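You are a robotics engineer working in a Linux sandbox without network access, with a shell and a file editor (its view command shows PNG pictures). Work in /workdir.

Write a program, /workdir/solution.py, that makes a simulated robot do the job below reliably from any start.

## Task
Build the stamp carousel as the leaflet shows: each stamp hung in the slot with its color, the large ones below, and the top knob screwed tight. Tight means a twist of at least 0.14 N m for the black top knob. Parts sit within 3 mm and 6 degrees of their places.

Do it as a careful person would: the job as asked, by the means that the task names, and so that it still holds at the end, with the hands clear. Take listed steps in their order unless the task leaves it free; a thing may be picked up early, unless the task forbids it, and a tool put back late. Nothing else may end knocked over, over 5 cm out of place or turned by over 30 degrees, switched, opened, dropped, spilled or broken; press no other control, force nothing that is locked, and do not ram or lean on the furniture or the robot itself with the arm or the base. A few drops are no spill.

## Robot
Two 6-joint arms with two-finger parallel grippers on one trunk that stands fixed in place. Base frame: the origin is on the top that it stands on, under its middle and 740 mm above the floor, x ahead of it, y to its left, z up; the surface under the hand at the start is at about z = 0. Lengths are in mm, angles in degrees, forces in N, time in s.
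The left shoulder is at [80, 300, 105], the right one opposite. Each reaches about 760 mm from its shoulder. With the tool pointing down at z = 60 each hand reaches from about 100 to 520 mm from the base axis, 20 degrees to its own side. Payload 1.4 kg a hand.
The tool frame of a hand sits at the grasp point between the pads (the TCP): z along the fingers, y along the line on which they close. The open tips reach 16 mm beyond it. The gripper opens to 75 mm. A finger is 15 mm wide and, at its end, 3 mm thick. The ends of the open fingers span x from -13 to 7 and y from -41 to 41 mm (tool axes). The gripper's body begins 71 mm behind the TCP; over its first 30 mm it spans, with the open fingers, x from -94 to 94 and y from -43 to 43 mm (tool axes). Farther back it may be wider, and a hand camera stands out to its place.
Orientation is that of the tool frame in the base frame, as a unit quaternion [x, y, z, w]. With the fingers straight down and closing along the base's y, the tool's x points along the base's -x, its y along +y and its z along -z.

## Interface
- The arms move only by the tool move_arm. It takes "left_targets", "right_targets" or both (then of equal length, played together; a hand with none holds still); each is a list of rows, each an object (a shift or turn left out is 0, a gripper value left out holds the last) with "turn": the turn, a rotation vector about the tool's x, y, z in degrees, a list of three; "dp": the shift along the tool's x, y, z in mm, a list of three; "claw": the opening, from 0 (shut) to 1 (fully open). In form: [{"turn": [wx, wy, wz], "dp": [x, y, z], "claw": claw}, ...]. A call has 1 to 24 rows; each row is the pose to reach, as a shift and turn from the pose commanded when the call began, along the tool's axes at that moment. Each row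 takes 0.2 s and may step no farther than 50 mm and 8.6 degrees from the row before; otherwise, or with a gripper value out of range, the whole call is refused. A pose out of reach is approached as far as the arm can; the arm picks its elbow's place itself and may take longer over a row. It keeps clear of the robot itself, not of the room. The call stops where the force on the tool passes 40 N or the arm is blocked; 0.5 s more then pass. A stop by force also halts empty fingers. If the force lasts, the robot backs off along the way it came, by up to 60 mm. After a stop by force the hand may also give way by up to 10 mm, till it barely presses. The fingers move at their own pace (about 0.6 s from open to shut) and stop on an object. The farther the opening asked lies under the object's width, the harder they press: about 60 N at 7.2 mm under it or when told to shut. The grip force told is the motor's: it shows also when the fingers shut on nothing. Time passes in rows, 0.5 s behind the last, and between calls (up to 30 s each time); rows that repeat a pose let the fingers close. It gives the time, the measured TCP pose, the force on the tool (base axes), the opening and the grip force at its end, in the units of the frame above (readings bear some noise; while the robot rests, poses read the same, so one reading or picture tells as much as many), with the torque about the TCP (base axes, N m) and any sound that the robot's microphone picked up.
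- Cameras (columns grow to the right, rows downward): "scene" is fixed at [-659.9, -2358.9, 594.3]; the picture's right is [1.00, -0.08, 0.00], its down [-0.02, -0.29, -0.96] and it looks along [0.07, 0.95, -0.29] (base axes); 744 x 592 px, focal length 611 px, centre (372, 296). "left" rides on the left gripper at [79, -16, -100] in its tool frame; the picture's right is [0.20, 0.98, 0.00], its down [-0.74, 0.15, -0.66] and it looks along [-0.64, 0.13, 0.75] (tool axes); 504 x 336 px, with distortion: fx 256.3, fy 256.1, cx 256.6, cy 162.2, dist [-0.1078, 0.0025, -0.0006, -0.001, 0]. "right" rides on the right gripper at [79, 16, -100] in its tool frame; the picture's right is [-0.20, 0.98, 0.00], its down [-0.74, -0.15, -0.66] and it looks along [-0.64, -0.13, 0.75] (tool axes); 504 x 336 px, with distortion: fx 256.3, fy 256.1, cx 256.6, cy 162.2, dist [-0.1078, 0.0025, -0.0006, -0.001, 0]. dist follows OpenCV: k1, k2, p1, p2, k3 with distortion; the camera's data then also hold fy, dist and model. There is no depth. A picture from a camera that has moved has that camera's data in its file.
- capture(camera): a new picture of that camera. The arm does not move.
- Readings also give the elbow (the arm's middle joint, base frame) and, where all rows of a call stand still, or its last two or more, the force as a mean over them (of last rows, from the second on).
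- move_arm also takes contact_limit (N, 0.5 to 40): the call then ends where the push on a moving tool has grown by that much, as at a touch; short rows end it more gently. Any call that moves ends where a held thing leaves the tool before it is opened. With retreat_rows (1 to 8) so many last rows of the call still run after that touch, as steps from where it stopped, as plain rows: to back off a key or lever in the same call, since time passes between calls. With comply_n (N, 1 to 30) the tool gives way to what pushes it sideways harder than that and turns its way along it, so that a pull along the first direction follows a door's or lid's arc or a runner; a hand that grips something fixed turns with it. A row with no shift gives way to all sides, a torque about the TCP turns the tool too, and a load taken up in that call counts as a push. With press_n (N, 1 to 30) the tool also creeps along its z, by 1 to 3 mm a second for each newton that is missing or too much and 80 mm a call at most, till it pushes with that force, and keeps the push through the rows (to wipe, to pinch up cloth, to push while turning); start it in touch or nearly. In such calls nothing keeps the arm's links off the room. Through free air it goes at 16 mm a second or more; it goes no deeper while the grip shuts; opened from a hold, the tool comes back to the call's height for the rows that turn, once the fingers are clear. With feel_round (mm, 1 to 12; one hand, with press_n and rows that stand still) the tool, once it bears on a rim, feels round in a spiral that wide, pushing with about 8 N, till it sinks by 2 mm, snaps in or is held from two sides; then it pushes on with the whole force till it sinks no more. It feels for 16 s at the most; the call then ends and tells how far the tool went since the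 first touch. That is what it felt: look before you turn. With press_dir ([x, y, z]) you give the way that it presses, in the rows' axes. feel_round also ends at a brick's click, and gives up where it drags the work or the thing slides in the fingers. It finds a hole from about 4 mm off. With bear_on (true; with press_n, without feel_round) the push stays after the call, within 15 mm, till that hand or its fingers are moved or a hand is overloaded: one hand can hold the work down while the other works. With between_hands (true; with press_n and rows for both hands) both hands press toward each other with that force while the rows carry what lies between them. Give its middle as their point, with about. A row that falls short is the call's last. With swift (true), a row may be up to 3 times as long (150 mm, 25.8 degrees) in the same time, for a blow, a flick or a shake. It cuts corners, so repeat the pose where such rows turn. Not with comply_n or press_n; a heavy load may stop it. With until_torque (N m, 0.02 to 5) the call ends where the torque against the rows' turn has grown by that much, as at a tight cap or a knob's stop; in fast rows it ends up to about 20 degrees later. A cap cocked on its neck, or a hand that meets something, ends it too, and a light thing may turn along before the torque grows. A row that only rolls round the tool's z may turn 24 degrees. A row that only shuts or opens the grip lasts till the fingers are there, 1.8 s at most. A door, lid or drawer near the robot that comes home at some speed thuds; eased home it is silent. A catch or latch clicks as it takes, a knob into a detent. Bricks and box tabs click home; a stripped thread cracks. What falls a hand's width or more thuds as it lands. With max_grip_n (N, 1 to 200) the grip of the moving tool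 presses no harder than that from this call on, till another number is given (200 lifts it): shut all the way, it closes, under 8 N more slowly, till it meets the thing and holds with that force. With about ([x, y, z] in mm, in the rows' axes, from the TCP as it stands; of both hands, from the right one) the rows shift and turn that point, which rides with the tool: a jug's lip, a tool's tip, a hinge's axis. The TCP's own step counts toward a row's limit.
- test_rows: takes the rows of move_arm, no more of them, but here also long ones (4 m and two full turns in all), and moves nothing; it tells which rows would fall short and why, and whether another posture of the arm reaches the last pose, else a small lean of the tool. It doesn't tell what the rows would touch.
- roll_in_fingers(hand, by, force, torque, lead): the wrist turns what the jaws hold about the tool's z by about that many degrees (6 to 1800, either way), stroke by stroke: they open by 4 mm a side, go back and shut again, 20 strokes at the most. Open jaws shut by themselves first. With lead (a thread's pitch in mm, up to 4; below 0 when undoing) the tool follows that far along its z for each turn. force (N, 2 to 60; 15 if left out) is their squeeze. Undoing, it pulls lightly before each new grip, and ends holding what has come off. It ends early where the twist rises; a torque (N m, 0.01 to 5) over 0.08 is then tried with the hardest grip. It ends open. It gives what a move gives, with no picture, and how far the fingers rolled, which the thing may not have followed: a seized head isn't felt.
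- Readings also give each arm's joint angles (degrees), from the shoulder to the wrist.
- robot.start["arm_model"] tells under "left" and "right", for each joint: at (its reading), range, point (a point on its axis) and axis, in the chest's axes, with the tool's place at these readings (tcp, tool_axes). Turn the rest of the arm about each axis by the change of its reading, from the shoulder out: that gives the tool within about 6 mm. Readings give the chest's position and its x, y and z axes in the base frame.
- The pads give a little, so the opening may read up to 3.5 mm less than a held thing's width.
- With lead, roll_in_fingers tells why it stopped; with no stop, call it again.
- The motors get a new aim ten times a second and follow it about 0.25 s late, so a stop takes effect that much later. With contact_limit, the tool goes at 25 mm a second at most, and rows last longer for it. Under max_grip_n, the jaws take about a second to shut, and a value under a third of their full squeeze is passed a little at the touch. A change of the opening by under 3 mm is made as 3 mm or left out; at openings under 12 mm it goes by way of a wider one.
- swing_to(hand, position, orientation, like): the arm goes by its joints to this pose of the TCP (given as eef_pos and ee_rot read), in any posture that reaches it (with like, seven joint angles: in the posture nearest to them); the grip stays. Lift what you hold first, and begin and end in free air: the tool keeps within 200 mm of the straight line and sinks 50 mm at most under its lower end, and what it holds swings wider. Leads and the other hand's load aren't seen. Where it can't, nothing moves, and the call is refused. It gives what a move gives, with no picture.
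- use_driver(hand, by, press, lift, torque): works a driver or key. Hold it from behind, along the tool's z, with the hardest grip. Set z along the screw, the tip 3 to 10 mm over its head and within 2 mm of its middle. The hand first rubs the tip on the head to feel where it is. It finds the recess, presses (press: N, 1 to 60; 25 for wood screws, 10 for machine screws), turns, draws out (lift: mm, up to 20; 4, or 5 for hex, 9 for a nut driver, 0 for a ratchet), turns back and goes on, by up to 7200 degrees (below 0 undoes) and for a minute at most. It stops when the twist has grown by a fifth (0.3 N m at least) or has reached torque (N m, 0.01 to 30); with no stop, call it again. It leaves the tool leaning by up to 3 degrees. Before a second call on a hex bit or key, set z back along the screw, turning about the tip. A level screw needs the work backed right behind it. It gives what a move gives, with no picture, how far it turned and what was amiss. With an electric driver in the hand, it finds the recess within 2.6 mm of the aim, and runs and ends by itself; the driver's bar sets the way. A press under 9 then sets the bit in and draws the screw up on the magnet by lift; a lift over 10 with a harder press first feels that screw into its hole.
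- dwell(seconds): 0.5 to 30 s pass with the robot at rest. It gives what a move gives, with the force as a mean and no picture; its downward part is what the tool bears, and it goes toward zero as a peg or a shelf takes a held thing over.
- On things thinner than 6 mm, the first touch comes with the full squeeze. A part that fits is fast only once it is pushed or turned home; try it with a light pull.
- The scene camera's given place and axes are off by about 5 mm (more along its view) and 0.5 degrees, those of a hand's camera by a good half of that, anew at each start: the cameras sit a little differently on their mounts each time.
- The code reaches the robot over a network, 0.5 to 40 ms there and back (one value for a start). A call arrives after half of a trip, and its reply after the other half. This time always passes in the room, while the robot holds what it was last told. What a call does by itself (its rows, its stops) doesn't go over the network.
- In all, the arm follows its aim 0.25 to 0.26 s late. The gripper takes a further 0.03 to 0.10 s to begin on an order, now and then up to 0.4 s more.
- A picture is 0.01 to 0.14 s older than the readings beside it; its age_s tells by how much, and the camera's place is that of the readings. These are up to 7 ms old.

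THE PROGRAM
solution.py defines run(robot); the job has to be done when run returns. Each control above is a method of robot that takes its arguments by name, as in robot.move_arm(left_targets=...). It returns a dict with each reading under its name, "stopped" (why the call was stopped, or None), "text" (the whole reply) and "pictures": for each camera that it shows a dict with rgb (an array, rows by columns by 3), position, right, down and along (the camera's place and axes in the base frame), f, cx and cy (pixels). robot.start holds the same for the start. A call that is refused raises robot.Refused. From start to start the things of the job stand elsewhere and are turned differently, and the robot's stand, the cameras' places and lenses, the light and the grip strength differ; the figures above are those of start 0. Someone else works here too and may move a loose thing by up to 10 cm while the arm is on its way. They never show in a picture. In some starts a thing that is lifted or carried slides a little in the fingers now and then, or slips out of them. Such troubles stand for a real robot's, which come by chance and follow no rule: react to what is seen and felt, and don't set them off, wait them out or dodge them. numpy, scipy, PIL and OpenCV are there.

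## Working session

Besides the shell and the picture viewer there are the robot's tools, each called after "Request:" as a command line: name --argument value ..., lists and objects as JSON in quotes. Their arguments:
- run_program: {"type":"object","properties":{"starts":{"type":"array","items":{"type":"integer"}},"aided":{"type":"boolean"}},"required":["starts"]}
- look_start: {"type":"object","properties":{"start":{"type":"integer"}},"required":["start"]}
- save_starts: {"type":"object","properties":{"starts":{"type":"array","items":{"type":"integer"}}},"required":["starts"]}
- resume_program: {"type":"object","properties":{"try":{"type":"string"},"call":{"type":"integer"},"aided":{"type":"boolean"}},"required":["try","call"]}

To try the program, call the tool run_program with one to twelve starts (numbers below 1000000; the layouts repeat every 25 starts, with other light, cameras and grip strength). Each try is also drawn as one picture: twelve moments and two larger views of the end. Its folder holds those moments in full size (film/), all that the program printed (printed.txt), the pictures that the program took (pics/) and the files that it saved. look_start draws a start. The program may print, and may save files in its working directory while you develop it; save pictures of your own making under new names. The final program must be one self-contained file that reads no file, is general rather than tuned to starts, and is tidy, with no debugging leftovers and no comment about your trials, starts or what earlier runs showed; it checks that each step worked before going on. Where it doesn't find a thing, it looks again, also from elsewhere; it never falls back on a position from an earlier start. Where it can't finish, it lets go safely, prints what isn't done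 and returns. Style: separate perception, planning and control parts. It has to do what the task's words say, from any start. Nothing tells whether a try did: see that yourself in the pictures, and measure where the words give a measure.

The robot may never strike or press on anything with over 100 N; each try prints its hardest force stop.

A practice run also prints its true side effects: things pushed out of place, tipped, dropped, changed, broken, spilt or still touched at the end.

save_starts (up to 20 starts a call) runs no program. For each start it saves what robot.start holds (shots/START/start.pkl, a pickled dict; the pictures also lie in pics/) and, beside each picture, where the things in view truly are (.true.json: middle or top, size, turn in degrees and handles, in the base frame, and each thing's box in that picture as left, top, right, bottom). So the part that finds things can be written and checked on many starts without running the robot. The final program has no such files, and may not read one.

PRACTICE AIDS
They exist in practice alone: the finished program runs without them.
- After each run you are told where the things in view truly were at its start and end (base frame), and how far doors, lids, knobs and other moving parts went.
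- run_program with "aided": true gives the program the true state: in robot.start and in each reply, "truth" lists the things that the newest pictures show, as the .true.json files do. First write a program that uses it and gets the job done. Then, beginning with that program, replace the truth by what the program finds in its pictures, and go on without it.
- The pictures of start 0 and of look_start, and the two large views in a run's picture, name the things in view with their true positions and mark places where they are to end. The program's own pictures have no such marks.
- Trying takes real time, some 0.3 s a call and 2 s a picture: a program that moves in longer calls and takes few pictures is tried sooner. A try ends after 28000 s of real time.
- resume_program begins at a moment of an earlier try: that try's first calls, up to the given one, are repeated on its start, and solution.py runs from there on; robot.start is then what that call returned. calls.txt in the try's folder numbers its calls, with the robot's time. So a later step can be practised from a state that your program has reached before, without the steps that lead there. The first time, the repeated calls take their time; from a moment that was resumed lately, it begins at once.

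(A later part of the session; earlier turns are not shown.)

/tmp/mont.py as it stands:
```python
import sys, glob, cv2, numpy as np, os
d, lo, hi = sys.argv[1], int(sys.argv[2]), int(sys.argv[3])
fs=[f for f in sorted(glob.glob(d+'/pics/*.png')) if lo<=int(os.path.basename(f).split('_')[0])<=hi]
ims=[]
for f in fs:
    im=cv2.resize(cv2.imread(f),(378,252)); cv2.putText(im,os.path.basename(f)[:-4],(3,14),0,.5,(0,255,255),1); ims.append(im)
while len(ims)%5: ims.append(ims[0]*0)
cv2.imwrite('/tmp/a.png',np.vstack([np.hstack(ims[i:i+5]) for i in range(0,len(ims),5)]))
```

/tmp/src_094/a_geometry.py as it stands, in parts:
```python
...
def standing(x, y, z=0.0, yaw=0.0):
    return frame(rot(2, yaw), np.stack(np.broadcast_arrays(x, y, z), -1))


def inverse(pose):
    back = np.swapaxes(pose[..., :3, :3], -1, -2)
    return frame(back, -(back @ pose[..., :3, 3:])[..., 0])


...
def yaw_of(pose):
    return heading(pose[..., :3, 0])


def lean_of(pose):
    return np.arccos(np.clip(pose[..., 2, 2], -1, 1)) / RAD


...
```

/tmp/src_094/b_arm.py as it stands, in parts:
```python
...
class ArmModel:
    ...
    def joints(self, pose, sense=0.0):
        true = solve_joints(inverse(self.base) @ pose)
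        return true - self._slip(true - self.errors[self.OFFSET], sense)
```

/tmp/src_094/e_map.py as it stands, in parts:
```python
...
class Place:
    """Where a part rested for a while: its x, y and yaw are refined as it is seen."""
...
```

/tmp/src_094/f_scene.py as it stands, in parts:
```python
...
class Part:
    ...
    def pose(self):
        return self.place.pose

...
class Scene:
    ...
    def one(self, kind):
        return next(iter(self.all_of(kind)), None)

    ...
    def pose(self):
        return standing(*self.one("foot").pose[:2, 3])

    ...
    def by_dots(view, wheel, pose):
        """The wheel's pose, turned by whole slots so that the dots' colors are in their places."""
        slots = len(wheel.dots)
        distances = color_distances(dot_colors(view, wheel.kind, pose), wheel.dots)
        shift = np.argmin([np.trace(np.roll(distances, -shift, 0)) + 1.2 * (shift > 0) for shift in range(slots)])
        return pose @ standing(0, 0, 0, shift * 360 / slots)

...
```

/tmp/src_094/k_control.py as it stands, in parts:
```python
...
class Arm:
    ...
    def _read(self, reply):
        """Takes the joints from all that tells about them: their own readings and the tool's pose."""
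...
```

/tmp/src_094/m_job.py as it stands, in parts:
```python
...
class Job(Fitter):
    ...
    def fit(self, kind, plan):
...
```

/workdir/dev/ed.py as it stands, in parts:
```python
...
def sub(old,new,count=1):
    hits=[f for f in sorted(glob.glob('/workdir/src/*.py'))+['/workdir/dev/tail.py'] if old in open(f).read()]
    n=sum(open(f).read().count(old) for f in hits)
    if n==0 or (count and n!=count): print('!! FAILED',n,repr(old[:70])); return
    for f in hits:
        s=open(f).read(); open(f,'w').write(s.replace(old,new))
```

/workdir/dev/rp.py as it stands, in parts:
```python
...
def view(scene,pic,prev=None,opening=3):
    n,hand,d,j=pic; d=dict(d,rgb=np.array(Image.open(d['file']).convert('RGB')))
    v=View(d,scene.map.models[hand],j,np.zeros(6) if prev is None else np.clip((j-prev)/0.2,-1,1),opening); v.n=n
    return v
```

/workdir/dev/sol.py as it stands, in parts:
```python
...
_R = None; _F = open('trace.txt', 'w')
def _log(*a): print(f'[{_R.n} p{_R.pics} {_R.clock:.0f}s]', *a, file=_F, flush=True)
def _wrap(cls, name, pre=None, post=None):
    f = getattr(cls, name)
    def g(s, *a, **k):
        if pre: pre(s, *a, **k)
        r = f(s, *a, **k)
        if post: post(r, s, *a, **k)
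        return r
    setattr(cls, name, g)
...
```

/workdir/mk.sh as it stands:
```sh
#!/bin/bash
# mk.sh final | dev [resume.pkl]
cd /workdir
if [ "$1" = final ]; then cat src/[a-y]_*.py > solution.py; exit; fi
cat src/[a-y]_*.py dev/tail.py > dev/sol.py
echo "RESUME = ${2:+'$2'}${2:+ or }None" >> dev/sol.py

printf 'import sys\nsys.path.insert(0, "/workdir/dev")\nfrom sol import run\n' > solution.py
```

```bash
cd /workdir && ls runs/094_start968/pics | grep png | sort -n | tr '\n' ' ' | cut -c1-900; python3 /tmp/mont.py runs/094_start968 165 260; grep -n "def measure\b" -A22 src/f_scene.py; grep -n "def refind" -A24 src/f_scene.py; grep -n "def whereabouts" -A22 src/f_scene.py;  grep -n "def find_wheels" -A26 src/f_scene.py; grep -n "def measure_wheel" -A26 src/f_scene.py
```

```text
000_left.png 000_right.png 000_scene.png 012_left.png 014_left.png 016_left.png 019_left.png 021_left.png 024_left.png 032_right.png 034_right.png 038_right.png 040_right.png 043_right.png 045_right.png 051_left.png 053_left.png 058_left.png 060_left.png 063_left.png 065_left.png 074_right.png 076_right.png 079_right.png 081_right.png 084_right.png 086_right.png 091_left.png 094_left.png 098_left.png 101_left.png 104_left.png 106_left.png 112_right.png 116_right.png 121_right.png 127_right.png 129_right.png 143_right.png 145_right.png 153_left.png 159_left.png 165_left.png 168_left.png 171_left.png 176_left.png 180_left.png 184_left.png 186_left.png 193_left.png 196_left.png 199_left.png 201_left.png 206_left.png 210_left.png 214_left.png 216_left.png 222_left.png 225_left.png 228_left.png 230_left.png 237_left.png 240_left.png 244_left.png 246_left.png 253_right.png 259_left.png 262_lef
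282:    def measure(self, view, part):
283-        """The pose of a resting part as this picture shows it, if it is near its place."""
284-        if part.kind in STAMPS and not part.lying:
285-            self.check_yaw(view, part)
286-        rest, fit = part.place.rest, self.sight(view, part, 4)
287-        if not fit or fit.support < 0.55:
288-            return None
289-        level = view.pose @ fit.pose @ inverse(rest)
290-        return standing(*level[:3, 3], yaw_of(level)) @ part.place.rest
291-
292-    def measure_held(self, view, part, shape=None):
293-        """Corrects how the part sits in the fingers; tells whether the picture shows it there.
294-        It can slide, pitch and spin between the jaws, but hardly move across them."""
295-        shape, hold, back = shape or CLOSE_SHAPES[part.kind], part.place.offset, inverse(view.model.mount)
296-        tool, stamp = inverse(hold), part.kind in STAMPS
297-        pivot = standing(0, 0, (tool @ [0, 0, 7, 1])[2], heading(tool[:3, 1]) - 90)
298-        if stamp:
299-            view = self.unblocked(view, part.pose, shape.middle, [part, self.wheel_for(part)])
300-        plain = not stamp or shows_block(view, shape, back @ hold)
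301-        slack, enough = ((2, 0.8, 2, 1, 4, 7), 0.8) if plain else ((1.5, 0.8, 1.5, 0.5, 1, 0.1), 0.6)
302-        slips = [frame(rot(1, pitch), slide * UP)
303-                 for pitch, slide in ((0, 0), (8, 0), (-8, 0), (0, -5), (16, -2), (-16, -2))]
304-        slips += list(standing(0, 0, 0, [16, -16, 34, -34, 56, -56, 80, -80])) * (stamp and plain)
259:    def refind(self, views, part, reach, least):
260-        """Looks for a part up to reach from where it was; tells whether it was found."""
261-        for score, place in self.whereabouts(views, part, reach):
262-            middle = apply(place.pose, [part.shape.middle * UP])[0]
263-            stray = lean_of(place.pose) > 45 and middle[1] < self.pose[1, 3] + OTHER_WORK
264-            if score > least - 0.06 * bool(part.color) and part.may_show(views, middle, 0.4) and not stray:
265-                part.place, part.lost, part.label, part.inspected = place, False, 0.0, 0
266-                for view in views:
267-                    self.sight(view, part)
268-                self.map.adjust()
269-                return True
270-        return False
271-
272-    def check_yaw(self, view, stamp):
273-        """Turns a standing stamp on the map if a close picture shows its block clearly better that way."""
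274-        view, pose = self.view_of(view, stamp), inverse(view.pose) @ stamp.pose
275-        fits = [fit_shape(view, stamp.shape, pose @ turn, (4, 4, 1.2, 0.6, 0.6, 8), (8, 5, 3, 2, 1.5))
276-                for turn in standing(0, 0, 0, [0, 20, -20, 40, -40, 60, -60, 80, -80])]
277-        best = max(fits, key=lambda fit: fit.support)
278-        if best.support > max(0.66, fits[0].support + 0.03) and gap(fits[0].pose, best.pose)[1] > 5:
279-            stamp.place = Place(view.pose @ best.pose)
280-            stamp.label *= gap(pose, best.pose)[1] < 40
281-
282-    def measure(self, view, part):
283-        """The pose of a resting part as this picture shows it, if it is near its place."""
246:    def whereabouts(self, views, part, reach):
247-        """The places up to reach from its last one at which a part may be, with their scores, the likeliest first."""
248-        x, y = part.pose[:2, 3]
249-        if part.kind in WHEELS:
250-            grid = table_grid((x - reach - 110, x + reach + 110), (y - reach - 110, y + reach + 110), 5)
251-            fits = [(view, find_wheel(view, part.kind, grid)) for view in views]
252-            found = [(fit.support, Place(self.by_dots(view, part, view.pose @ fit.pose))) for view, fit in fits if fit]
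253-        else:
254-            grid = table_grid((x - reach, x + reach), (y - reach, y + reach), 3)
255-            found = [one[:2] for rest in rests_of(part.kind)[::2]
256-                     for one in self.candidates(views, part.kind, grid, int(reach / 20) + 1, part, rest)]
257-        return sorted(found, key=lambda one: -one[0])
258-
259-    def refind(self, views, part, reach, least):
260-        """Looks for a part up to reach from where it was; tells whether it was found."""
261-        for score, place in self.whereabouts(views, part, reach):
262-            middle = apply(place.pose, [part.shape.middle * UP])[0]
263-            stray = lean_of(place.pose) > 45 and middle[1] < self.pose[1, 3] + OTHER_WORK
264-            if score > least - 0.06 * bool(part.color) and part.may_show(views, middle, 0.4) and not stray:
265-                part.place, part.lost, part.label, part.inspected = place, False, 0.0, 0
266-                for view in views:
267-                    self.sight(view, part)
268-                self.map.adjust()
162:    def find_wheels(self, views):
163-        """Wheels show their whole pose in one picture, so the arms are first calibrated on them."""
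164-        grid = table_grid(self.TABLE, (-750, 1100), 5)
165-        for view, kind in itertools.product(views, WHEELS):
166-            fit = find_wheel(view, kind, grid)
167-            if fit and all(wheel.resting and wheel.dots is None for wheel in self.all_of(kind)):
168-                if not self.one(kind):
169-                    self.parts.append(Part(kind, Place(view.pose @ fit.pose)))
170-                wheel = self.one(kind)
171-                turn = yaw_of(wheel.pose) - yaw_of(view.pose @ fit.pose)
172-                pose = fit.pose @ standing(0, 0, 0, turn - wrap(turn, 360 / WHEELS[kind][1]))
173-                fit = fit_shape(view, wheel.shape, pose, (15, 15, 25, 4, 4, 6), (2, 1.5))
174-                self.map.sightings.append(Sighting(view, fit, wheel.place))
175-        self.map.adjust((300, 100, 30, 10, 3, 3))
176-
177-    def is_taken(self, point, ignore=None, room=6.0):
178-        return any(part.distance(point) < room for part in self.parts if part.resting and part is not ignore)
179-
180-    def candidates(self, views, kind, grid, count, sought=None, rest=np.eye(4)):
181-        """The likeliest places of such a part that no other part explains, with their scores.
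182-        A known part that is sought may touch others or be at its last place, and its color comes first."""
183-        middle = apply(rest, [SHAPES[kind].middle * UP])[0, 2]
184-        spots = blob_spots(views, grid, middle, 75 if kind == "foot" else 20)
185-        spots = [spot for spot in spots if body_room(*spot) > 0.4 * SHAPES[kind].radius]
186-        if sought:
187-            spots.sort(key=lambda spot: not sought.may_show(views, spot + middle * UP, 0.6))
188-            spots.insert(0, sought.centre * [1, 1, 0])
314:    def measure_wheel(self, view, wheel):
315-        """Corrects the pose of a wheel on the post; tells whether the picture shows it there."""
316-        view, back = self.view_of(view, wheel), inverse(view.pose)
317-        level = self.pose @ standing(0, 0, SEATS[wheel.kind], yaw_of(wheel.pose))
318-        searches = ((2, 2, 1.5, 1, 1, 8), (8, 5, 3, 2, 1.5)), ((4, 4, 2.5, 1.5, 1.5, 8), (16, 11, 8, 5, 3, 2, 1.5))
319-        best = best_fit((fit_shape(view, wheel.shape, back @ level @ turn, *search, back @ level) for search in searches
320-                         for turn in standing(0, 0, 0, [0, 7, -7, 14, -14, 21, -21, 28])), 0.8)
321-        if best.merit < (0.62 if best.samples > 50 else 0.8) or best.samples < 35:
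322-            return False
323-        wheel.place.offset = inverse(self.pose) @ self.by_dots(view, wheel, view.pose @ best.pose)
324-        return True
325-
326-    def measure_hung(self, view, stamp):
327-        """Corrects how a stamp hangs in its slot; tells whether the picture shows it there.
328-        A clear look at its outer face outweighs what was known of its label."""
329-        wheel, seat = self.wheel_for(stamp), self.seat_of(stamp)
330-        view = self.unblocked(view, seat, stamp.shape.middle, [stamp, wheel])
331-        shape, pose = hung_shape(wheel.kind), inverse(view.pose) @ seat @ standing(0, 0, 0, self.miss_of(stamp)[5])
332-        plain = shows_block(view, shape, pose)
333-        slips = [*standing(0, [0, -5, -10]), *standing(0, 0, 0, [12, -12, 26, -26, 45, -45] * plain)]
334-        best = fit_near(view, shape, pose, (1, 3, 0.4, 1, 1, 7 if plain else 0.1), standing(0, 0, shape.middle), slips, 0.78)
335-        if best.merit < 0.48:
336-            return False
337-        stamp.place, stamp.lost = Attached(wheel, inverse(wheel.pose) @ view.pose @ best.pose), False
338-        view = view.without([apply(best.pose, shape.solids[-1].points)])
339-        stamp.label = min(stamp.label, 3) + label_evidence(view, stamp.kind, stamp.pose)
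340-        return True
```

View /tmp/a.png

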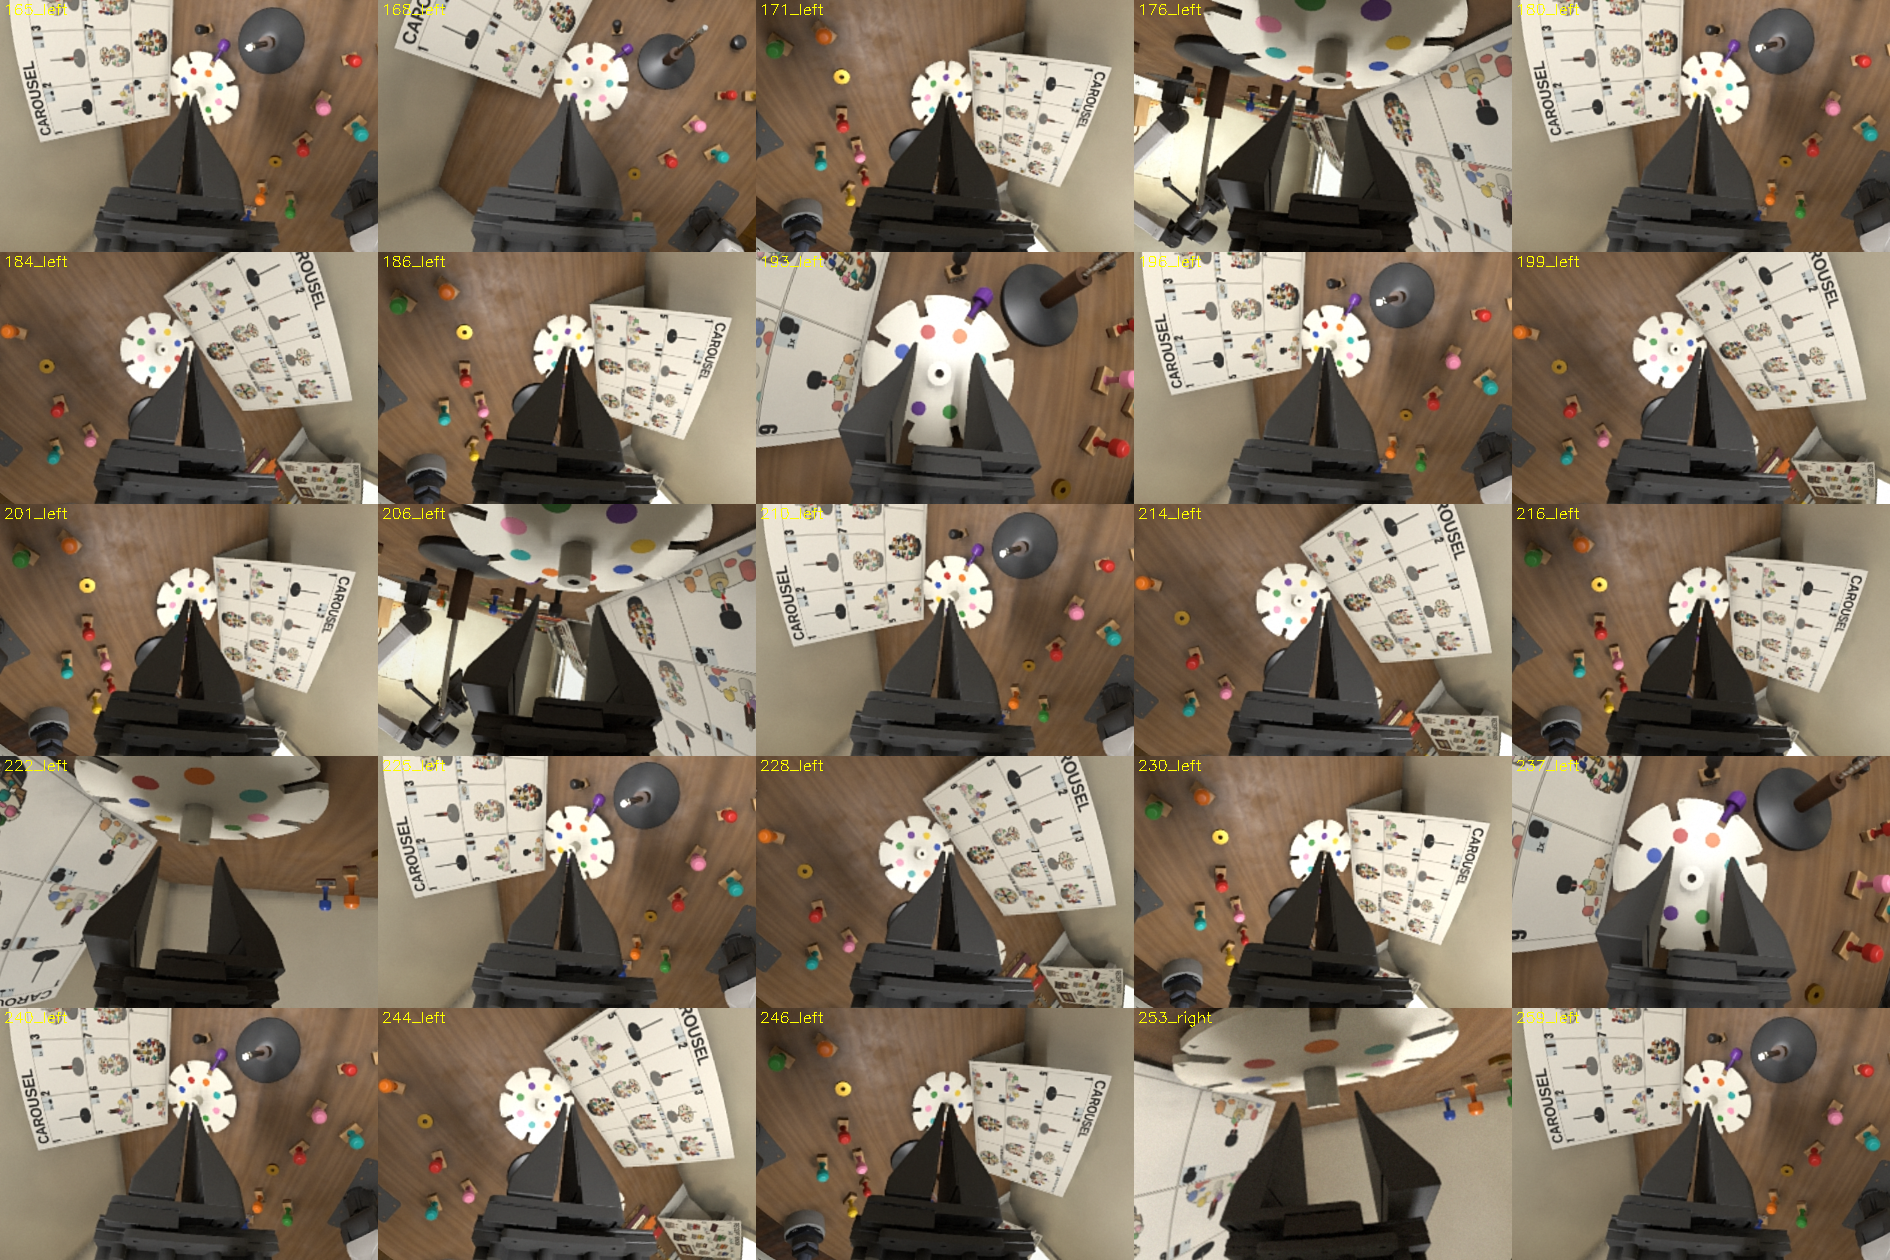

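```bash
cd /workdir/dev && python3 - <<'E'
from ed import sub
sub("""            found = [(fit.support, Place(self.by_dots(view, part, view.pose @ fit.pose))) for view, fit in fits if fit]
""", """            found = [(fit.support, wheel_place(self.by_dots(view, part, view.pose @ fit.pose))) for view, fit in fits if fit]
""")
sub('''class Attached:
''', '''def wheel_place(pose):
    """The place of a wheel that was seen at this pose: flat on the table, or aslant where it has fallen on something."""
    if pose[2, 3] < 5 or lean_of(pose) < 4:
        return Place(pose)
    return Place(pose, inverse(standing(*pose[:2, 3], 0, yaw_of(pose))) @ pose)


class Attached:
''')
E
cd .. ; grep -n "def sight\b" -A16 src/f_scene.py; grep -n "def by_dots" -A12 src/f_scene.py; grep -n "def review" -A18 src/f_scene.py; grep -n "def find_wheel" -A28 src/f_find.py; grep -n "def lean_of" -A3 src/a_geometry.py;  grep -n "def yaw_of" -A4 src/a_geometry.py; sed -n 120,160p runs/094_start968/calls.txt | tr '\n' ';'; echo 175 > dev/UNTIL; ./mk.sh dev
```

```text
143:    def sight(self, view, part, slack=3.0):
144-        """Fits a resting part near its place in one picture, and keeps a good fit for the map."""
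145-        pose = inverse(view.pose) @ part.pose
146-        middle = apply(pose, [part.shape.middle * UP])[0]
147-        if (not 30 < middle[2] < 700 or np.any(abs(view.project(middle) - view.centre) > 0.6 * view.size)
148-                or view.model.hides(view.joints, part.centre)):
149-            return None
150-        view = self.view_of(view, part)
151-        wide = np.clip(slack * view.focal[0] / middle[2], 3, 10)
152-        fit = fit_shape(view, part.shape, pose, (slack, slack, 1.2, 0.6, 0.6, 5), (wide, 0.7 * wide, 3, 2, 1.5),
153-                        pivot=inverse(part.place.rest))
154-        if fit.samples < 25:
155-            return None
156-        if fit.support > 0.66:
157-            self.map.sightings.append(Sighting(view, fit, part.place))
158-            if part.kind in STAMPS:
159-                part.note_label(label_evidence(view, part.kind, view.pose @ fit.pose))
239:    def by_dots(view, wheel, pose):
240-        """The wheel's pose, turned by whole slots so that the dots' colors are in their places."""
241-        slots = len(wheel.dots)
242-        distances = color_distances(dot_colors(view, wheel.kind, pose), wheel.dots)
243-        shift = np.argmin([np.trace(np.roll(distances, -shift, 0)) + 1.2 * (shift > 0) for shift in range(slots)])
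244-        return pose @ standing(0, 0, 0, shift * 360 / slots)
245-
246-    def whereabouts(self, views, part, reach):
247-        """The places up to reach from its last one at which a part may be, with their scores, the likeliest first."""
248-        x, y = part.pose[:2, 3]
249-        if part.kind in WHEELS:
250-            grid = table_grid((x - reach - 110, x + reach + 110), (y - reach - 110, y + reach + 110), 5)
251-            fits = [(view, find_wheel(view, part.kind, grid)) for view in views]
229:    def review(self, view, skip=None):
230-        """Checks the resting parts against a new picture. Those that were moved are followed if it is from above."""
231-        fits = {part: self.sight(view, part) for part in self.parts if part.resting and part is not skip}
232-        self.map.adjust()
233-        for part, fit in fits.items():
234-            gone = fit and fit.support < 0.42 and fit.samples > 40 and unit(view.pose[:3, 3] - part.centre)[2] > 0.25
235-            if gone and (part.color or part.dots or part.kind not in PALETTES):
236-                self.refind([view], part, 125, 0.7)
237-
238-    @staticmethod
239-    def by_dots(view, wheel, pose):
240-        """The wheel's pose, turned by whole slots so that the dots' colors are in their places."""
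241-        slots = len(wheel.dots)
242-        distances = color_distances(dot_colors(view, wheel.kind, pose), wheel.dots)
243-        shift = np.argmin([np.trace(np.roll(distances, -shift, 0)) + 1.2 * (shift > 0) for shift in range(slots)])
244-        return pose @ standing(0, 0, 0, shift * 360 / slots)
245-
246-    def whereabouts(self, views, part, reach):
247-        """The places up to reach from its last one at which a part may be, with their scores, the likeliest first."""
26:def find_wheel(view, kind, grid):
27-    """The best fit of a wheel anywhere on the table, even if the camera's place is known badly."""
28-    radius, slots = WHEELS[kind]
29-    cells = radius / (grid[1, 0, 0] - grid[0, 0, 0])
30-    pixels, distance = view.locate(grid)
31-    shade, shown = np.log(view.sample(pixels)[..., 2] + 10), view.shows(pixels) & (distance < 750)
32-    disc = disc_sums(shade, shown, cells)
33-    rim = disc_sums(shade, shown, 1.25 * cells) - disc
34-    contrast = disc[0] / np.maximum(disc[1], 1) - rim[0] / np.maximum(rim[1], 1)
35-    angles, fits = np.arange(0, 360, 2.5), []
36-    for spot in peaks(grid, contrast * (disc[1] > 0.55 * disc[2]) * (rim[1] > 0.4 * rim[2]), int(cells), 0.22)[:2]:
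37-        pixels = view.locate(spot + direction(angles) * [[[radius - DOT_INSET]], [[radius - 12]]])[0]
38-        shade, shown = view.sample(pixels).min(-1), view.shows(pixels)
39-        wave = np.sum(shown * (np.median(shade) - shade) * np.exp(1j * slots * angles * RAD))
40-        pose = inverse(view.pose) @ standing(*spot, np.angle(wave, deg=True) / slots)
41-        fits.append(fit_shape(view, SHAPES[kind], pose, (15, 15, 25, 4, 4, 6), (9, 7, 5, 3, 2, 1.5)))
42-    return max((fit for fit in fits if fit.support > 0.8 and fit.samples > 120), key=lambda fit: fit.support,
43-               default=None)
44-
45-
46-def blob_spots(views, grid, height, radius):
47-    """Places over which the pictures show a patch unlike what lies this far around it, best first."""
48-    total, weight = np.zeros((2,) + grid.shape[:2])
49-    for view in views:
50-        pixels, distance = view.locate(grid + height * UP)
51-        near = view.shows(pixels, border=8) & (distance < 700)
52-        pixels, distance = pixels[near], distance[near]
53-        stretch = np.sqrt(1 + np.sum(((pixels - view.centre) / view.focal) ** 2, 1))
54-        around = pixels + circle(radius, count=8)[:, None, :2] * (view.focal[0] * stretch / distance)[:, None]
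96:def lean_of(pose):
97-    return np.arccos(np.clip(pose[..., 2, 2], -1, 1)) / RAD
98-
99-
92:def yaw_of(pose):
93-    return heading(pose[..., :3, 0])
94-
95-
96-def lean_of(pose):
120 268.7 s move_arm;121 269.4 s swing_to;122 272.1 s move_arm;123 274.9 s move_arm;124 274.9 s capture;125 275.1 s test_rows;126 278.2 s move_arm;127 280.2 s move_arm;128 282.1 s move_arm;129 282.1 s capture;130 284.6 s move_arm;131 285.3 s swing_to;132 286.4 s move_arm;133 287.4 s move_arm;134 291.1 s move_arm;135 291.1 s capture;136 292.9 s move_arm;137 292.9 s capture;138 294.8 s move_arm;139 300.1 s move_arm;140 300.1 s capture;141 307.3 s move_arm;142 310.9 s move_arm;143 313.6 s move_arm;144 313.6 s capture;145 315.1 s move_arm;146 318.5 s move_arm;147 323.8 s move_arm;148 323.8 s capture;149 325.7 s move_arm;150 331.1 s move_arm;151 331.1 s capture;152 332.8 s move_arm;153 332.8 s capture;154 337.8 s move_arm;155 339.2 s move_arm;156 344.5 s move_arm;157 349.8 s move_arm;158 352.0 s move_arm;159 352.0 s capture;160 355.6 s move_arm;
```

Request:
run_program --starts '[968]' --aided false

```text
start 968: the program ran to its end; ended at 366 s after 178 calls; force stops 0; side effects: none; picture: runs/095_start968/film.png
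truly, at the start (base frame, mm): long wooden sleeve middle [494.0, -18.0, 33.0], turned 83.0 degrees; large stamp wheel middle [446.0, 266.0, 15.0], turned -65.0 degrees; large red stamp middle [226.0, 216.0, 32.0], turned -119.0 degrees; large blue stamp middle [281.0, 469.0, 32.0], turned 15.0 degrees; large yellow stamp middle [139.0, 10.0, 32.0], turned 31.0 degrees; large purple stamp middle [447.0, 118.0, 32.0], turned -7.0 degrees; large green stamp middle [197.0, 380.0, 32.0], turned -59.0 degrees; large pink stamp middle [220.0, 128.0, 32.0], turned -105.0 degrees; large teal stamp middle [147.0, 156.0, 32.0], turned -119.0 degrees; large orange stamp middle [269.0, 373.0, 32.0], turned -60.0 degrees; short wooden sleeve middle [394.0, -92.0, 23.0], turned -11.0 degrees; small stamp wheel middle [420.0, -254.0, 15.0], turned -86.0 degrees; small black stamp middle [460.0, 31.0, 29.0], turned -150.0 degrees; small orange stamp middle [175.0, -227.0, 29.0], turned -6.0 degrees; small green stamp middle [156.0, -277.0, 29.0], turned -104.0 degrees; small red stamp middle [197.0, 45.0, 29.0], turned 30.0 degrees
truly, at the end (base frame, mm): long wooden sleeve middle [335.0, 40.0, 51.0], turned 132.0 degrees; large stamp wheel middle [335.0, 40.0, 98.0], turned -104.0 degrees; large red stamp middle [226.0, 216.0, 32.0], turned -119.0 degrees; large yellow stamp middle [139.0, 10.0, 32.0], turned 31.0 degrees; large purple stamp middle [447.0, 118.0, 32.0], turned -7.0 degrees; large green stamp middle [197.0, 380.0, 32.0], turned -59.0 degrees; large pink stamp middle [299.0, 99.0, 75.0], turned -150.0 degrees; large teal stamp middle [147.0, 156.0, 32.0], turned -119.0 degrees; large orange stamp middle [269.0, 373.0, 32.0], turned -60.0 degrees; short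 wooden sleeve middle [394.0, -92.0, 23.0], turned -11.0 degrees; small stamp wheel middle [420.0, -254.0, 15.0], turned -86.0 degrees; small black stamp middle [460.0, 31.0, 29.0], turned -150.0 degrees; small orange stamp middle [175.0, -227.0, 29.0], turned -6.0 degrees; small green stamp middle [156.0, -277.0, 29.0], turned -104.0 degrees; small red stamp middle [197.0, 45.0, 29.0], turned 30.0 degrees; small blue stamp middle [334.0, -148.0, 29.0], turned 38.0 degrees
calls 178 pics 53 clock 366 real 155 cpu 37
```

```bash
cd /workdir && grep -n "TAKE\|POST" runs/095_start968/trace.txt | cut -c1-140; ls runs/095_start968/st | sort -n | tr '\n' ' '
N=$(grep "TAKE.*large wheel" runs/095_start968/trace.txt | head -1 | sed 's/^\[\([0-9]*\).*/\1/'); echo N $N
cat > dev/EXP <<'E'
def _edit(job):
    sc = job.scene
    for a in job.arms.values():
        a._read(_R.start); a.command = a.joints.copy(); a.claw = a.opening / 75; a.sense = np.zeros(6)
    job.active = None
    c = sc.one('large wheel'); c.place = Place(standing(445, 190, 0, yaw_of(c.pose))); c.lost = True
    Job.make_room = lambda s: None
_wrap(Job, 'build', _edit)
_wp = wheel_place
def wheel_place(pose):
    _log('    wheel pose', pose[:3, 3], 'lean', round(float(lean_of(pose)), 1)); return _wp(pose)
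E
echo 110 > dev/UNTIL; ./mk.sh dev 095_start968/$N
```

```text
12:[101 p36 218s] TAKE right long sleeve cost 0.6 tilt 60 way 0 ang 0.0 [489.4 -21.9   0. ]
16:[110 p38 236s] POST right long sleeve cost 0.3 tilt 60 way 0 ang 0.0 [ 0.  0. 18.]
24:[126 p41 274s] TAKE left large wheel cost 3.4 tilt 46 way 0 ang 0.0 [443.5 262.5   0. ]
28:[137 p43 293s] POST left large wheel cost 2.8 tilt 46 way 0 ang 0.0 [ 0.   0.  96.9]
44:[158 p48 334s] TAKE left large pink stamp cost 0.3 tilt 25 way 0 ang 0.0 [216.2 127.1   0. ]
101.pkl 110.pkl 126.pkl 137.pkl 151.pkl 154.pkl 156.pkl 158.pkl 167.pkl N 126
```

Request:
resume_program --try "094_start968" --call 135 --aided false

```text
start 968: the program ran to its end; ended at 508 s after 113 calls; force stops 0; side effects: none; picture: runs/096_start968/film.png
truly, at the start (base frame, mm): long wooden sleeve middle [494.0, -18.0, 33.0], turned 83.0 degrees; large stamp wheel middle [446.0, 266.0, 15.0], turned -65.0 degrees; large red stamp middle [226.0, 216.0, 32.0], turned -119.0 degrees; large blue stamp middle [281.0, 469.0, 32.0], turned 15.0 degrees; large yellow stamp middle [139.0, 10.0, 32.0], turned 31.0 degrees; large purple stamp middle [447.0, 118.0, 32.0], turned -7.0 degrees; large green stamp middle [197.0, 380.0, 32.0], turned -59.0 degrees; large pink stamp middle [220.0, 128.0, 32.0], turned -105.0 degrees; large teal stamp middle [147.0, 156.0, 32.0], turned -119.0 degrees; large orange stamp middle [269.0, 373.0, 32.0], turned -60.0 degrees; short wooden sleeve middle [394.0, -92.0, 23.0], turned -11.0 degrees; small stamp wheel middle [420.0, -254.0, 15.0], turned -86.0 degrees; small black stamp middle [460.0, 31.0, 29.0], turned -150.0 degrees; small orange stamp middle [175.0, -227.0, 29.0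], turned -6.0 degrees; small green stamp middle [156.0, -277.0, 29.0], turned -104.0 degrees; small red stamp middle [197.0, 45.0, 29.0], turned 30.0 degrees
truly, at the end (base frame, mm): long wooden sleeve middle [335.0, 40.0, 51.0], turned 95.0 degrees; large stamp wheel middle [335.0, 40.0, 98.0], turned -83.0 degrees; large red stamp middle [226.0, 216.0, 32.0], turned -119.0 degrees; large blue stamp middle [281.0, 469.0, 32.0], turned 15.0 degrees; large yellow stamp middle [139.0, 10.0, 32.0], turned 31.0 degrees; large purple stamp middle [429.0, 76.0, 11.0], turned -25.0 degrees; large green stamp middle [197.0, 380.0, 32.0], turned -59.0 degrees; large pink stamp middle [281.0, 82.0, 73.0], turned -128.0 degrees; large teal stamp middle [267.0, 33.0, 73.0], turned -82.0 degrees; large orange stamp middle [292.0, -15.0, 74.0], turned -39.0 degrees; short wooden sleeve middle [394.0, -92.0, 23.0], turned -11.0 degrees; small stamp wheel middle [420.0, -254.0, 15.0], turned -86.0 degrees; small black stamp middle [460.0, 31.0, 29.0], turned -150.0 degrees; small orange stamp middle [175.0, -227.0, 29.0], turned -6.0 degrees; small green stamp middle [156.0, -277.0, 29.0], turned -104.0 degrees; small red stamp middle [197.0, 45.0, 29.0], turned 30.0 degrees
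Trying again: the fingers did not get round the large wheel.
calls 239 pics 26 clock 508 real 80 cpu 17
```

```bash
cd /workdir && cut -c1-200 runs/096_start968/trace.txt | head -90
```

```text
[126 p0 0s] SEARCH large wheel
[134 p3 302s]   refind large purple stamp (125, 0.7) False [0. 0.] 0 label 16.9 lean 0 None
[134 p3 302s]   refind large purple stamp (125, 0.7) False [0. 0.] 0 label 16.9 lean 0 None
[134 p3 302s]     wheel pose [455.7 156.6  11.3] lean 7.9
[134 p3 302s]     wheel pose [456.3 156.2  11.7] lean 7.8
[134 p3 302s]     wheel pose [454.6 154.6  11.1] lean 7.6
[134 p3 302s]   refind large wheel (220, 0.7) True [ 10.  -34.8] 1 label 0.0 lean 8 None
[134 p3 302s] TAKE left large wheel cost 3.4 tilt 46 way 0 ang 0.0 [455.  155.2  11.1]
[138 p4 315s]   seen sup 0.97 n 266 x1 [-0.2  1.6  2.1  0.   0.  -0.1] label 0.0
[142 p4 322s]   TROUBLE the fingers did not get round the large wheel
[142 p4 322s] TAKE left large wheel cost 3.5 tilt 46 way 0 ang 0.0 [455.2 155.5  11.1]
[146 p5 328s]   seen sup 0.96 n 260 x1 [-0.7  1.   1.8  0.   0.  -0.2] label 0.0
[149 p5 333s]   width 23.1
[151 p6 334s]   held True sup 0.95 n 283 x1 [ 0.1  0.2 -0.1 -0.5  0.1  0.2] label 0.0 
[151 p6 334s] POST left large wheel cost 2.9 tilt 46 way 0 ang 0.0 [ 0.   0.  96.9]
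[154 p7 342s]   held True sup 0.90 n 289 x2 [-2.4  0.3 -1.7  0.4  2.9  1.4] label 0.0 
[156 p7 350s]   tapped in [ -0.2   1.  199.5]
[159 p7 355s]   caught True [  0.2   0.7 199.2]
[162 p7 364s]   lowered [ 0.   0.6 98.6] 96.89999999999999
[163 p8 364s]   held True sup 0.92 n 289 x1 [-0.1  0.   0.   0.1  0.1  0.1] label 0.0 
[163 p8 364s]   release at [ 0.   0.6 98.6]
[165 p8 368s] INSPECT large wheel
[165 p8 368s]   close look [330.   37.7  87. ]
[168 p9 371s]   refind large purple stamp (125, 0.7) False [0. 0.] 0 label 16.9 lean 0 None
[168 p9 371s]   wheel True sup 0.96 n 313 x1 [ 0.2 -0.4 81.9] yaw -40.0 lean 0.2
[168 p9 371s] READ_LABEL large orange stamp
[168 p9 371s]   close look [267.7 371.2  12. ]
[170 p10 376s]   seen sup 0.91 n 118 x10 [-0.8  0.6 -0.5  0.   0.   2.3] label 15.0
[170 p10 376s] READ_LABEL large pink stamp
[170 p10 376s]   close look [216.2 126.9  12. ]
[172 p11 379s]   refind large purple stamp (125, 0.7) False [0. 0.] 0 label 16.9 lean 0 None
[172 p11 379s]   seen sup 0.89 n 120 x10 [ 0.   0.3 -0.6  0.   0.   0.4] label 13.5
[172 p11 379s] TAKE left large teal stamp cost 0.3 tilt 25 way 0 ang 0.0 [143.6 155.2   0. ]
[176 p12 391s]   seen sup 0.93 n 172 x10 [ 0.5  0.3 -0.3  0.   0.   0.8] label 7.6
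[179 p12 397s]   width 21.8
[181 p13 399s]   held True sup 0.89 n 185 x1 [ 0.4 -0.9  0.8 -1.2  0.  -0. ] label 8.4 
[181 p13 399s] SLOT left large teal stamp cost 0.1 tilt 25 way 0 ang 0.0 
[184 p14 404s]   held True sup 0.87 n 186 x1 [ 0.2  0.1 -0.3 -0.2  0.4 -0.1] label 8.4 
[184 p14 404s]   wheel True sup 0.93 n 273 x1 [ 0.8  0.9 83.1] yaw -39.6 lean 0.2
[184 p14 404s]   slot [  0.7 -37.3   9.3  -0.3   0.5  -0.6]
[186 p15 407s]   held True sup 0.75 n 177 x15 [-0.3 -0.6  0.1 -0.5  0.4 -1.2] label 8.4 
[186 p15 407s]   wheel True sup 0.93 n 258 x1 [ 0.5  0.4 82.7] yaw -39.0 lean 0.1
[186 p15 407s]   slot [ 1.1  0.3  6.8 -0.1  0.  -2.1]
[187 p15 410s]   release at [-68.5  -7.5  42. ]
[189 p15 413s]   side look left tilt 42 aside -16
[192 p16 417s]   wheel True sup 0.98 n 247 x1 [ 0.8  0.5 82.2] yaw -38.7 lean 0.3
[192 p16 417s]   hung True teal sup 0.85 n 203 x1 [-0.9 -0.1  0.5  0.1  0.3  0.8] 
[192 p16 417s] TAKE right large pink stamp cost 0.4 tilt 25 way 0 ang 0.0 [216.3 127.1   0. ]
[198 p17 430s]   seen sup 0.82 n 171 x10 [-0.2  0.3  0.6  0.   0.  -0.9] label 15.4
[201 p17 436s]   width 21.8
[203 p18 437s]   held True sup 0.80 n 178 x1 [ 0.3  0.1  0.2  0.1 -0.3  1.1] label 15.4 
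[203 p18 437s] SLOT right large pink stamp cost 0.0 tilt 25 way 0 ang 0.0 
[206 p19 442s]   held True sup 0.77 n 143 x15 [ 0.2  0.1  0.   0.5 -0.2 -0.7] label 15.4 
[206 p19 442s]   wheel True sup 0.95 n 221 x1 [-0.5  0.6 83.2] yaw -39.1 lean 0.5
[206 p19 442s]   slot [  0.9 -37.5   7.1   0.4  -0.9  -0.2]
[208 p20 446s]   held True sup 0.71 n 69 x1 [-0.1 -0.4 -0.4 -0.2 -0.5 -0. ] label 15.4 
[208 p20 446s]   wheel True sup 0.91 n 211 x1 [-0.3  0.2 83. ] yaw -39.0 lean 0.5
[208 p20 446s]   slot [-0.9  0.3  3.4 -0.1 -0.7 -0.3]
[209 p20 449s]   release at [-54.4  43.8  41.9]
[211 p20 452s]   side look left tilt 42 aside -21
[216 p21 462s]   wheel True sup 0.99 n 206 x1 [ 0.6 -0.6 83.2] yaw -38.9 lean 1.8
[216 p21 462s]   hung True pink sup 0.82 n 203 x1 [ 0.6  0.6  0.4 -0.6  0.1 -0.3] 
[216 p21 462s] TAKE left large orange stamp cost 0.5 tilt 25 way 0 ang 0.0 [267.6 371.6   0. ]
[220 p22 472s]   seen sup 0.84 n 171 x10 [ 0.7 -0.  -0.7  0.   0.   1.1] label 16.8
[223 p22 477s]   width 21.8
[225 p23 479s]   held True sup 0.87 n 182 x1 [-0.2  0.   0.5 -0.3  0.7  0.3] label 17.0 
[225 p23 479s] SLOT left large orange stamp cost 0.1 tilt 26 way 0 ang 0.0 
[229 p24 489s]   held True sup 0.85 n 182 x1 [-0.  -0.   0.2 -0.  -0.5 -0.6] label 17.0 
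[229 p24 489s]   wheel True sup 0.96 n 224 x1 [ 1.   0.8 83.7] yaw -38.8 lean 1.7
[229 p24 489s]   slot [ -1.2 -38.9   7.1   0.   -0.4  -0.7]
[231 p25 493s]   held True sup 0.73 n 168 x15 [-0.1  0.1 -0.4 -0.   0.9  0.4] label 17.0 
[231 p25 493s]   wheel True sup 0.94 n 201 x1 [ 1.4  0.8 83.5] yaw -38.9 lean 1.8
[231 p25 493s]   slot [ 1.4 -0.   2.6  0.1  0.9  0.2]
[232 p25 496s]   release at [-41.  -54.4  41.5]
[234 p25 498s]   side look right tilt 42 aside -3
[239 p26 508s]   wheel True sup 0.92 n 198 x1 [ 0.3 -0.2 83.3] yaw -38.7 lean 2.5
[239 p26 508s]   hung True orange sup 0.92 n 212 x1 [-0.5  0.1  0.4 -0.5 -0.2 -0.8] 
```

```bash
cd /workdir && echo 330 > dev/UNTIL
```

```text
(no output)
```

Request:
resume_program --try "094_start968" --call 135 --aided false

```text
start 968: the program ran to its end; ended at 991 s after 332 calls; force stops 0; side effects: none; picture: runs/097_start968/film.png
truly, at the start (base frame, mm): long wooden sleeve middle [494.0, -18.0, 33.0], turned 83.0 degrees; large stamp wheel middle [446.0, 266.0, 15.0], turned -65.0 degrees; large red stamp middle [226.0, 216.0, 32.0], turned -119.0 degrees; large blue stamp middle [281.0, 469.0, 32.0], turned 15.0 degrees; large yellow stamp middle [139.0, 10.0, 32.0], turned 31.0 degrees; large purple stamp middle [447.0, 118.0, 32.0], turned -7.0 degrees; large green stamp middle [197.0, 380.0, 32.0], turned -59.0 degrees; large pink stamp middle [220.0, 128.0, 32.0], turned -105.0 degrees; large teal stamp middle [147.0, 156.0, 32.0], turned -119.0 degrees; large orange stamp middle [269.0, 373.0, 32.0], turned -60.0 degrees; short wooden sleeve middle [394.0, -92.0, 23.0], turned -11.0 degrees; small stamp wheel middle [420.0, -254.0, 15.0], turned -86.0 degrees; small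 black stamp middle [460.0, 31.0, 29.0], turned -150.0 degrees; small orange stamp middle [175.0, -227.0, 29.0], turned -6.0 degrees; small green stamp middle [156.0, -277.0, 29.0], turned -104.0 degrees; small red stamp middle [197.0, 45.0, 29.0], turned 30.0 degrees
truly, at the end (base frame, mm): long wooden sleeve middle [335.0, 40.0, 51.0], turned 80.0 degrees; large stamp wheel middle [334.0, 40.0, 98.0], turned 125.0 degrees; large red stamp middle [294.0, 96.0, 75.0], turned -144.0 degrees; large blue stamp middle [266.0, 51.0, 75.0], turned -100.0 degrees; large yellow stamp middle [278.0, -1.0, 75.0], turned -55.0 degrees; large purple stamp middle [429.0, 76.0, 11.0], turned -25.0 degrees; large green stamp middle [374.0, -17.0, 75.0], turned 35.0 degrees; large pink stamp middle [403.0, 29.0, 75.0], turned 80.0 degrees; large teal stamp middle [391.0, 80.0, 75.0], turned 126.0 degrees; large orange stamp middle [347.0, 108.0, 75.0], turned 170.0 degrees; short wooden sleeve middle [253.0, -151.0, 23.0], turned 2.0 degrees; small stamp wheel middle [420.0, -254.0, 15.0], turned -86.0 degrees; small black stamp middle [145.0, 107.0, 29.0], turned -171.0 degrees; small orange stamp middle [175.0, -227.0, 29.0], turned -6.0 degrees; small green stamp middle [156.0, -277.0, 29.0], turned -104.0 degrees; small red stamp middle [197.0, 45.0, 29.0], turned 30.0 degrees
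Trying again: the large purple stamp is not where it was.
calls 458 pics 78 clock 991 real 314 cpu 79
```

```bash
cd /workdir && grep -v "^\S* \S* \S*   \(held\|wheel\|slot\|width\|release\|side\|seen\)" runs/097_start968/trace.txt | cut -c1-170 | tail -70
```

```text
[134 p3 302s]   refind large purple stamp (125, 0.7) False [0. 0.] 0 label 16.9 lean 0 None
[134 p3 302s]     wheel pose [455.7 155.9  11.8] lean 8.0
[134 p3 302s]     wheel pose [456.3 156.1  11.9] lean 7.9
[134 p3 302s]     wheel pose [455.5 154.4  10.6] lean 7.3
[134 p3 302s]   refind large wheel (220, 0.7) True [ 10.9 -34.1] 1 label 0.0 lean 8 None
[134 p3 302s] TAKE left large wheel cost 3.4 tilt 46 way 0 ang 0.0 [455.9 155.9  11.9]
[144 p5 324s] POST left large wheel cost 3.2 tilt 46 way 0 ang 0.0 [  0.    0.  110.8]
[149 p6 339s]   tapped in [ -0.7   1.4 197.9]
[152 p6 343s]   caught True [ -0.1   1.3 200. ]
[155 p6 352s]   lowered [  0.5   2.1 111.7] 110.8
[158 p7 356s] INSPECT large wheel
[158 p7 356s]   close look [330.   37.6  87. ]
[161 p8 358s]   refind large purple stamp (125, 0.7) False [0. 0.] 0 label 16.9 lean 0 None
[161 p8 358s] READ_LABEL large orange stamp
[161 p8 358s]   close look [267.8 371.2  12. ]
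[163 p9 363s] READ_LABEL large pink stamp
[163 p9 363s]   close look [216.3 126.8  12. ]
[165 p10 367s]   refind large purple stamp (125, 0.7) False [0. 0.] 0 label 16.9 lean 0 None
[165 p10 367s] TAKE left large pink stamp cost 0.3 tilt 25 way 0 ang 0.0 [216.3 126.9   0. ]
[174 p12 385s] SLOT left large pink stamp cost 0.1 tilt 25 way 0 ang 0.0 
[185 p15 405s]   hung True pink sup 0.92 n 204 x1 [ 0.9  0.5  0.5 -0.1  0.1 -0.6] 
[185 p15 405s] TAKE left large yellow stamp cost 0.3 tilt 25 way 0 ang 0.0 [134.2  10.    0. ]
[195 p17 424s] SLOT left large yellow stamp cost 0.0 tilt 25 way 0 ang 0.0 
[207 p20 450s]   hung True yellow sup 0.88 n 207 x1 [ 0.8  1.   0.3 -0.4  0.3  0.7] 
[207 p20 450s] TAKE left large teal stamp cost 0.3 tilt 25 way 0 ang 0.0 [143.7 155.2   0. ]
[216 p22 466s] SLOT left large teal stamp cost 0.1 tilt 25 way 0 ang 0.0 
[229 p25 492s]   hung True teal sup 0.83 n 212 x1 [-0.4  1.4  0.1 -0.3 -0.3  0.4] 
[229 p25 492s] TAKE left large green stamp cost 1.2 tilt 33 way 0 ang 0.0 [195.7 378.7   0. ]
[240 p27 510s] SLOT left large green stamp cost 0.6 tilt 33 way 0 ang 0.0 
[251 p30 530s]   hung True green sup 0.86 n 206 x1 [-0.2  0.5  0.4  0.   0.5  1.5] 
[251 p30 530s] TAKE left large orange stamp cost 1.8 tilt 33 way 2 ang 0.0 [267.5 371.7   0. ]
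[260 p32 546s] SLOT left large orange stamp cost 0.8 tilt 33 way 0 ang 0.0 
[273 p35 579s]   hung True orange sup 0.88 n 208 x1 [-0.4  0.5  0.3 -0.6 -0.1 -2.4] 
[273 p35 579s] TURN left large orange stamp cost 2.3 tilt 25 way 0 ang -105 
[279 p36 594s]   hung True orange sup 0.80 n 76 x1 [-0.1  0.3 -0.  -0.3 -0.2 -2.4] 
[294 p39 628s]   hung True orange sup 0.86 n 201 x1 [-0.9  0.6  0.4  0.2  0.1 -0.5] 
[294 p39 628s] TAKE left large blue stamp cost 0.2 tilt 25 way 0 ang 0.0 [280.5 466.4   0. ]
[303 p41 644s] SLOT left large blue stamp cost 0.1 tilt 24 way 0 ang 0.0 
[316 p44 674s]   hung True blue sup 0.79 n 204 x1 [ 0.6  0.7  0.3 -0.1  0.1 -0.1] 
[316 p44 674s] TAKE right large red stamp cost 0.7 tilt 33 way 0 ang 0.0 [223.  215.1   0. ]
[326 p46 691s] SLOT right large red stamp cost 0.8 tilt 34 way 0 ang 0.0 
[337 p49 713s]   hung True red sup 0.89 n 206 x1 [-0.7  0.9  0.3 -0.2  0.   5.6] 
[337 p49 713s] TURN left large red stamp cost 0.0 tilt 25 way 0 ang 0.0 
[343 p50 725s]   hung True red sup 0.82 n 80 x1 [-0.3  0.7  0.1  0.3  0.7  5.6] 
[358 p53 753s]   hung True red sup 0.84 n 211 x1 [-0.2  1.3  0.1 -0.  -0.2 -0.3] 
[358 p53 753s] TURN left large blue stamp cost 3.1 tilt 25 way 0 ang -90 
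[364 p54 766s]   hung True blue sup 0.80 n 91 x1 [ 0.9  0.6  0.3 -0.7 -0.1 -0.1] 
[379 p57 798s]   hung True blue sup 0.81 n 199 x1 [ 0.   0.5  0.4 -0.4  0.  -0.5] 
[379 p57 798s] TAKE left large purple stamp cost 1.0 tilt 25 way 0 ang 0.0 [442.6 114.8   0. ]
[383 p58 808s]   refind large purple stamp (125, 0.66) False [0. 0.] 0 label 16.9 lean 0 None
[383 p58 808s]   TROUBLE the large purple stamp is not where it was
[383 p58 808s] SEARCH large purple stamp
[392 p61 826s]   refind large purple stamp (220, 0.7) False [0. 0.] 0 label 16.9 lean 0 None
[403 p64 857s]   refind large purple stamp (220, 0.7) False [0. 0.] 0 label 16.9 lean 0 None
[403 p64 857s]   close look [280.7  99.1  20. ]
[406 p65 876s]   refind large purple stamp (240, 0.66) False [0. 0.] 0 label 16.9 lean 0 None
[406 p65 876s]   close look [280.7  99.1  20. ]
[408 p66 881s]   refind large purple stamp (240, 0.66) False [0. 0.] 0 label 16.9 lean 0 None
[408 p66 881s]   close look [442.6 114.8  20. ]
[410 p67 890s]   refind large purple stamp (240, 0.66) False [0. 0.] 0 label 16.9 lean 0 None
[410 p67 890s]   close look [442.6 114.8  20. ]
[414 p68 902s]   refind large purple stamp (240, 0.66) False [0. 0.] 0 label 16.9 lean 0 None
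[414 p68 902s]   close look [552.6 114.8  20. ]
[416 p69 906s]   refind large purple stamp (240, 0.66) False [0. 0.] 0 label 16.9 lean 0 None
[416 p69 906s]   close look [476.6 219.4  20. ]
[418 p70 912s]   refind large purple stamp (240, 0.66) True [ -3.8 -13.8] -16 label 0.0 lean 88 None
[418 p70 912s] TAKE right small black stamp cost 5.7 tilt 52 way 0 ang 0.0 [455.6  27.5   0. ]
[431 p72 942s] TABLE right small black stamp cost 4.5 tilt 51 way 0 ang 0.0 [140.  102.9   0. ]
[440 p74 957s] TAKE right short sleeve cost 4.5 tilt 25 way 0 ang 0.0 [387.9 -94.8   0. ]
[449 p76 977s] TABLE right short sleeve cost 4.5 tilt 25 way 0 ang 0.0 [ 245.  -152.1    0. ]
```

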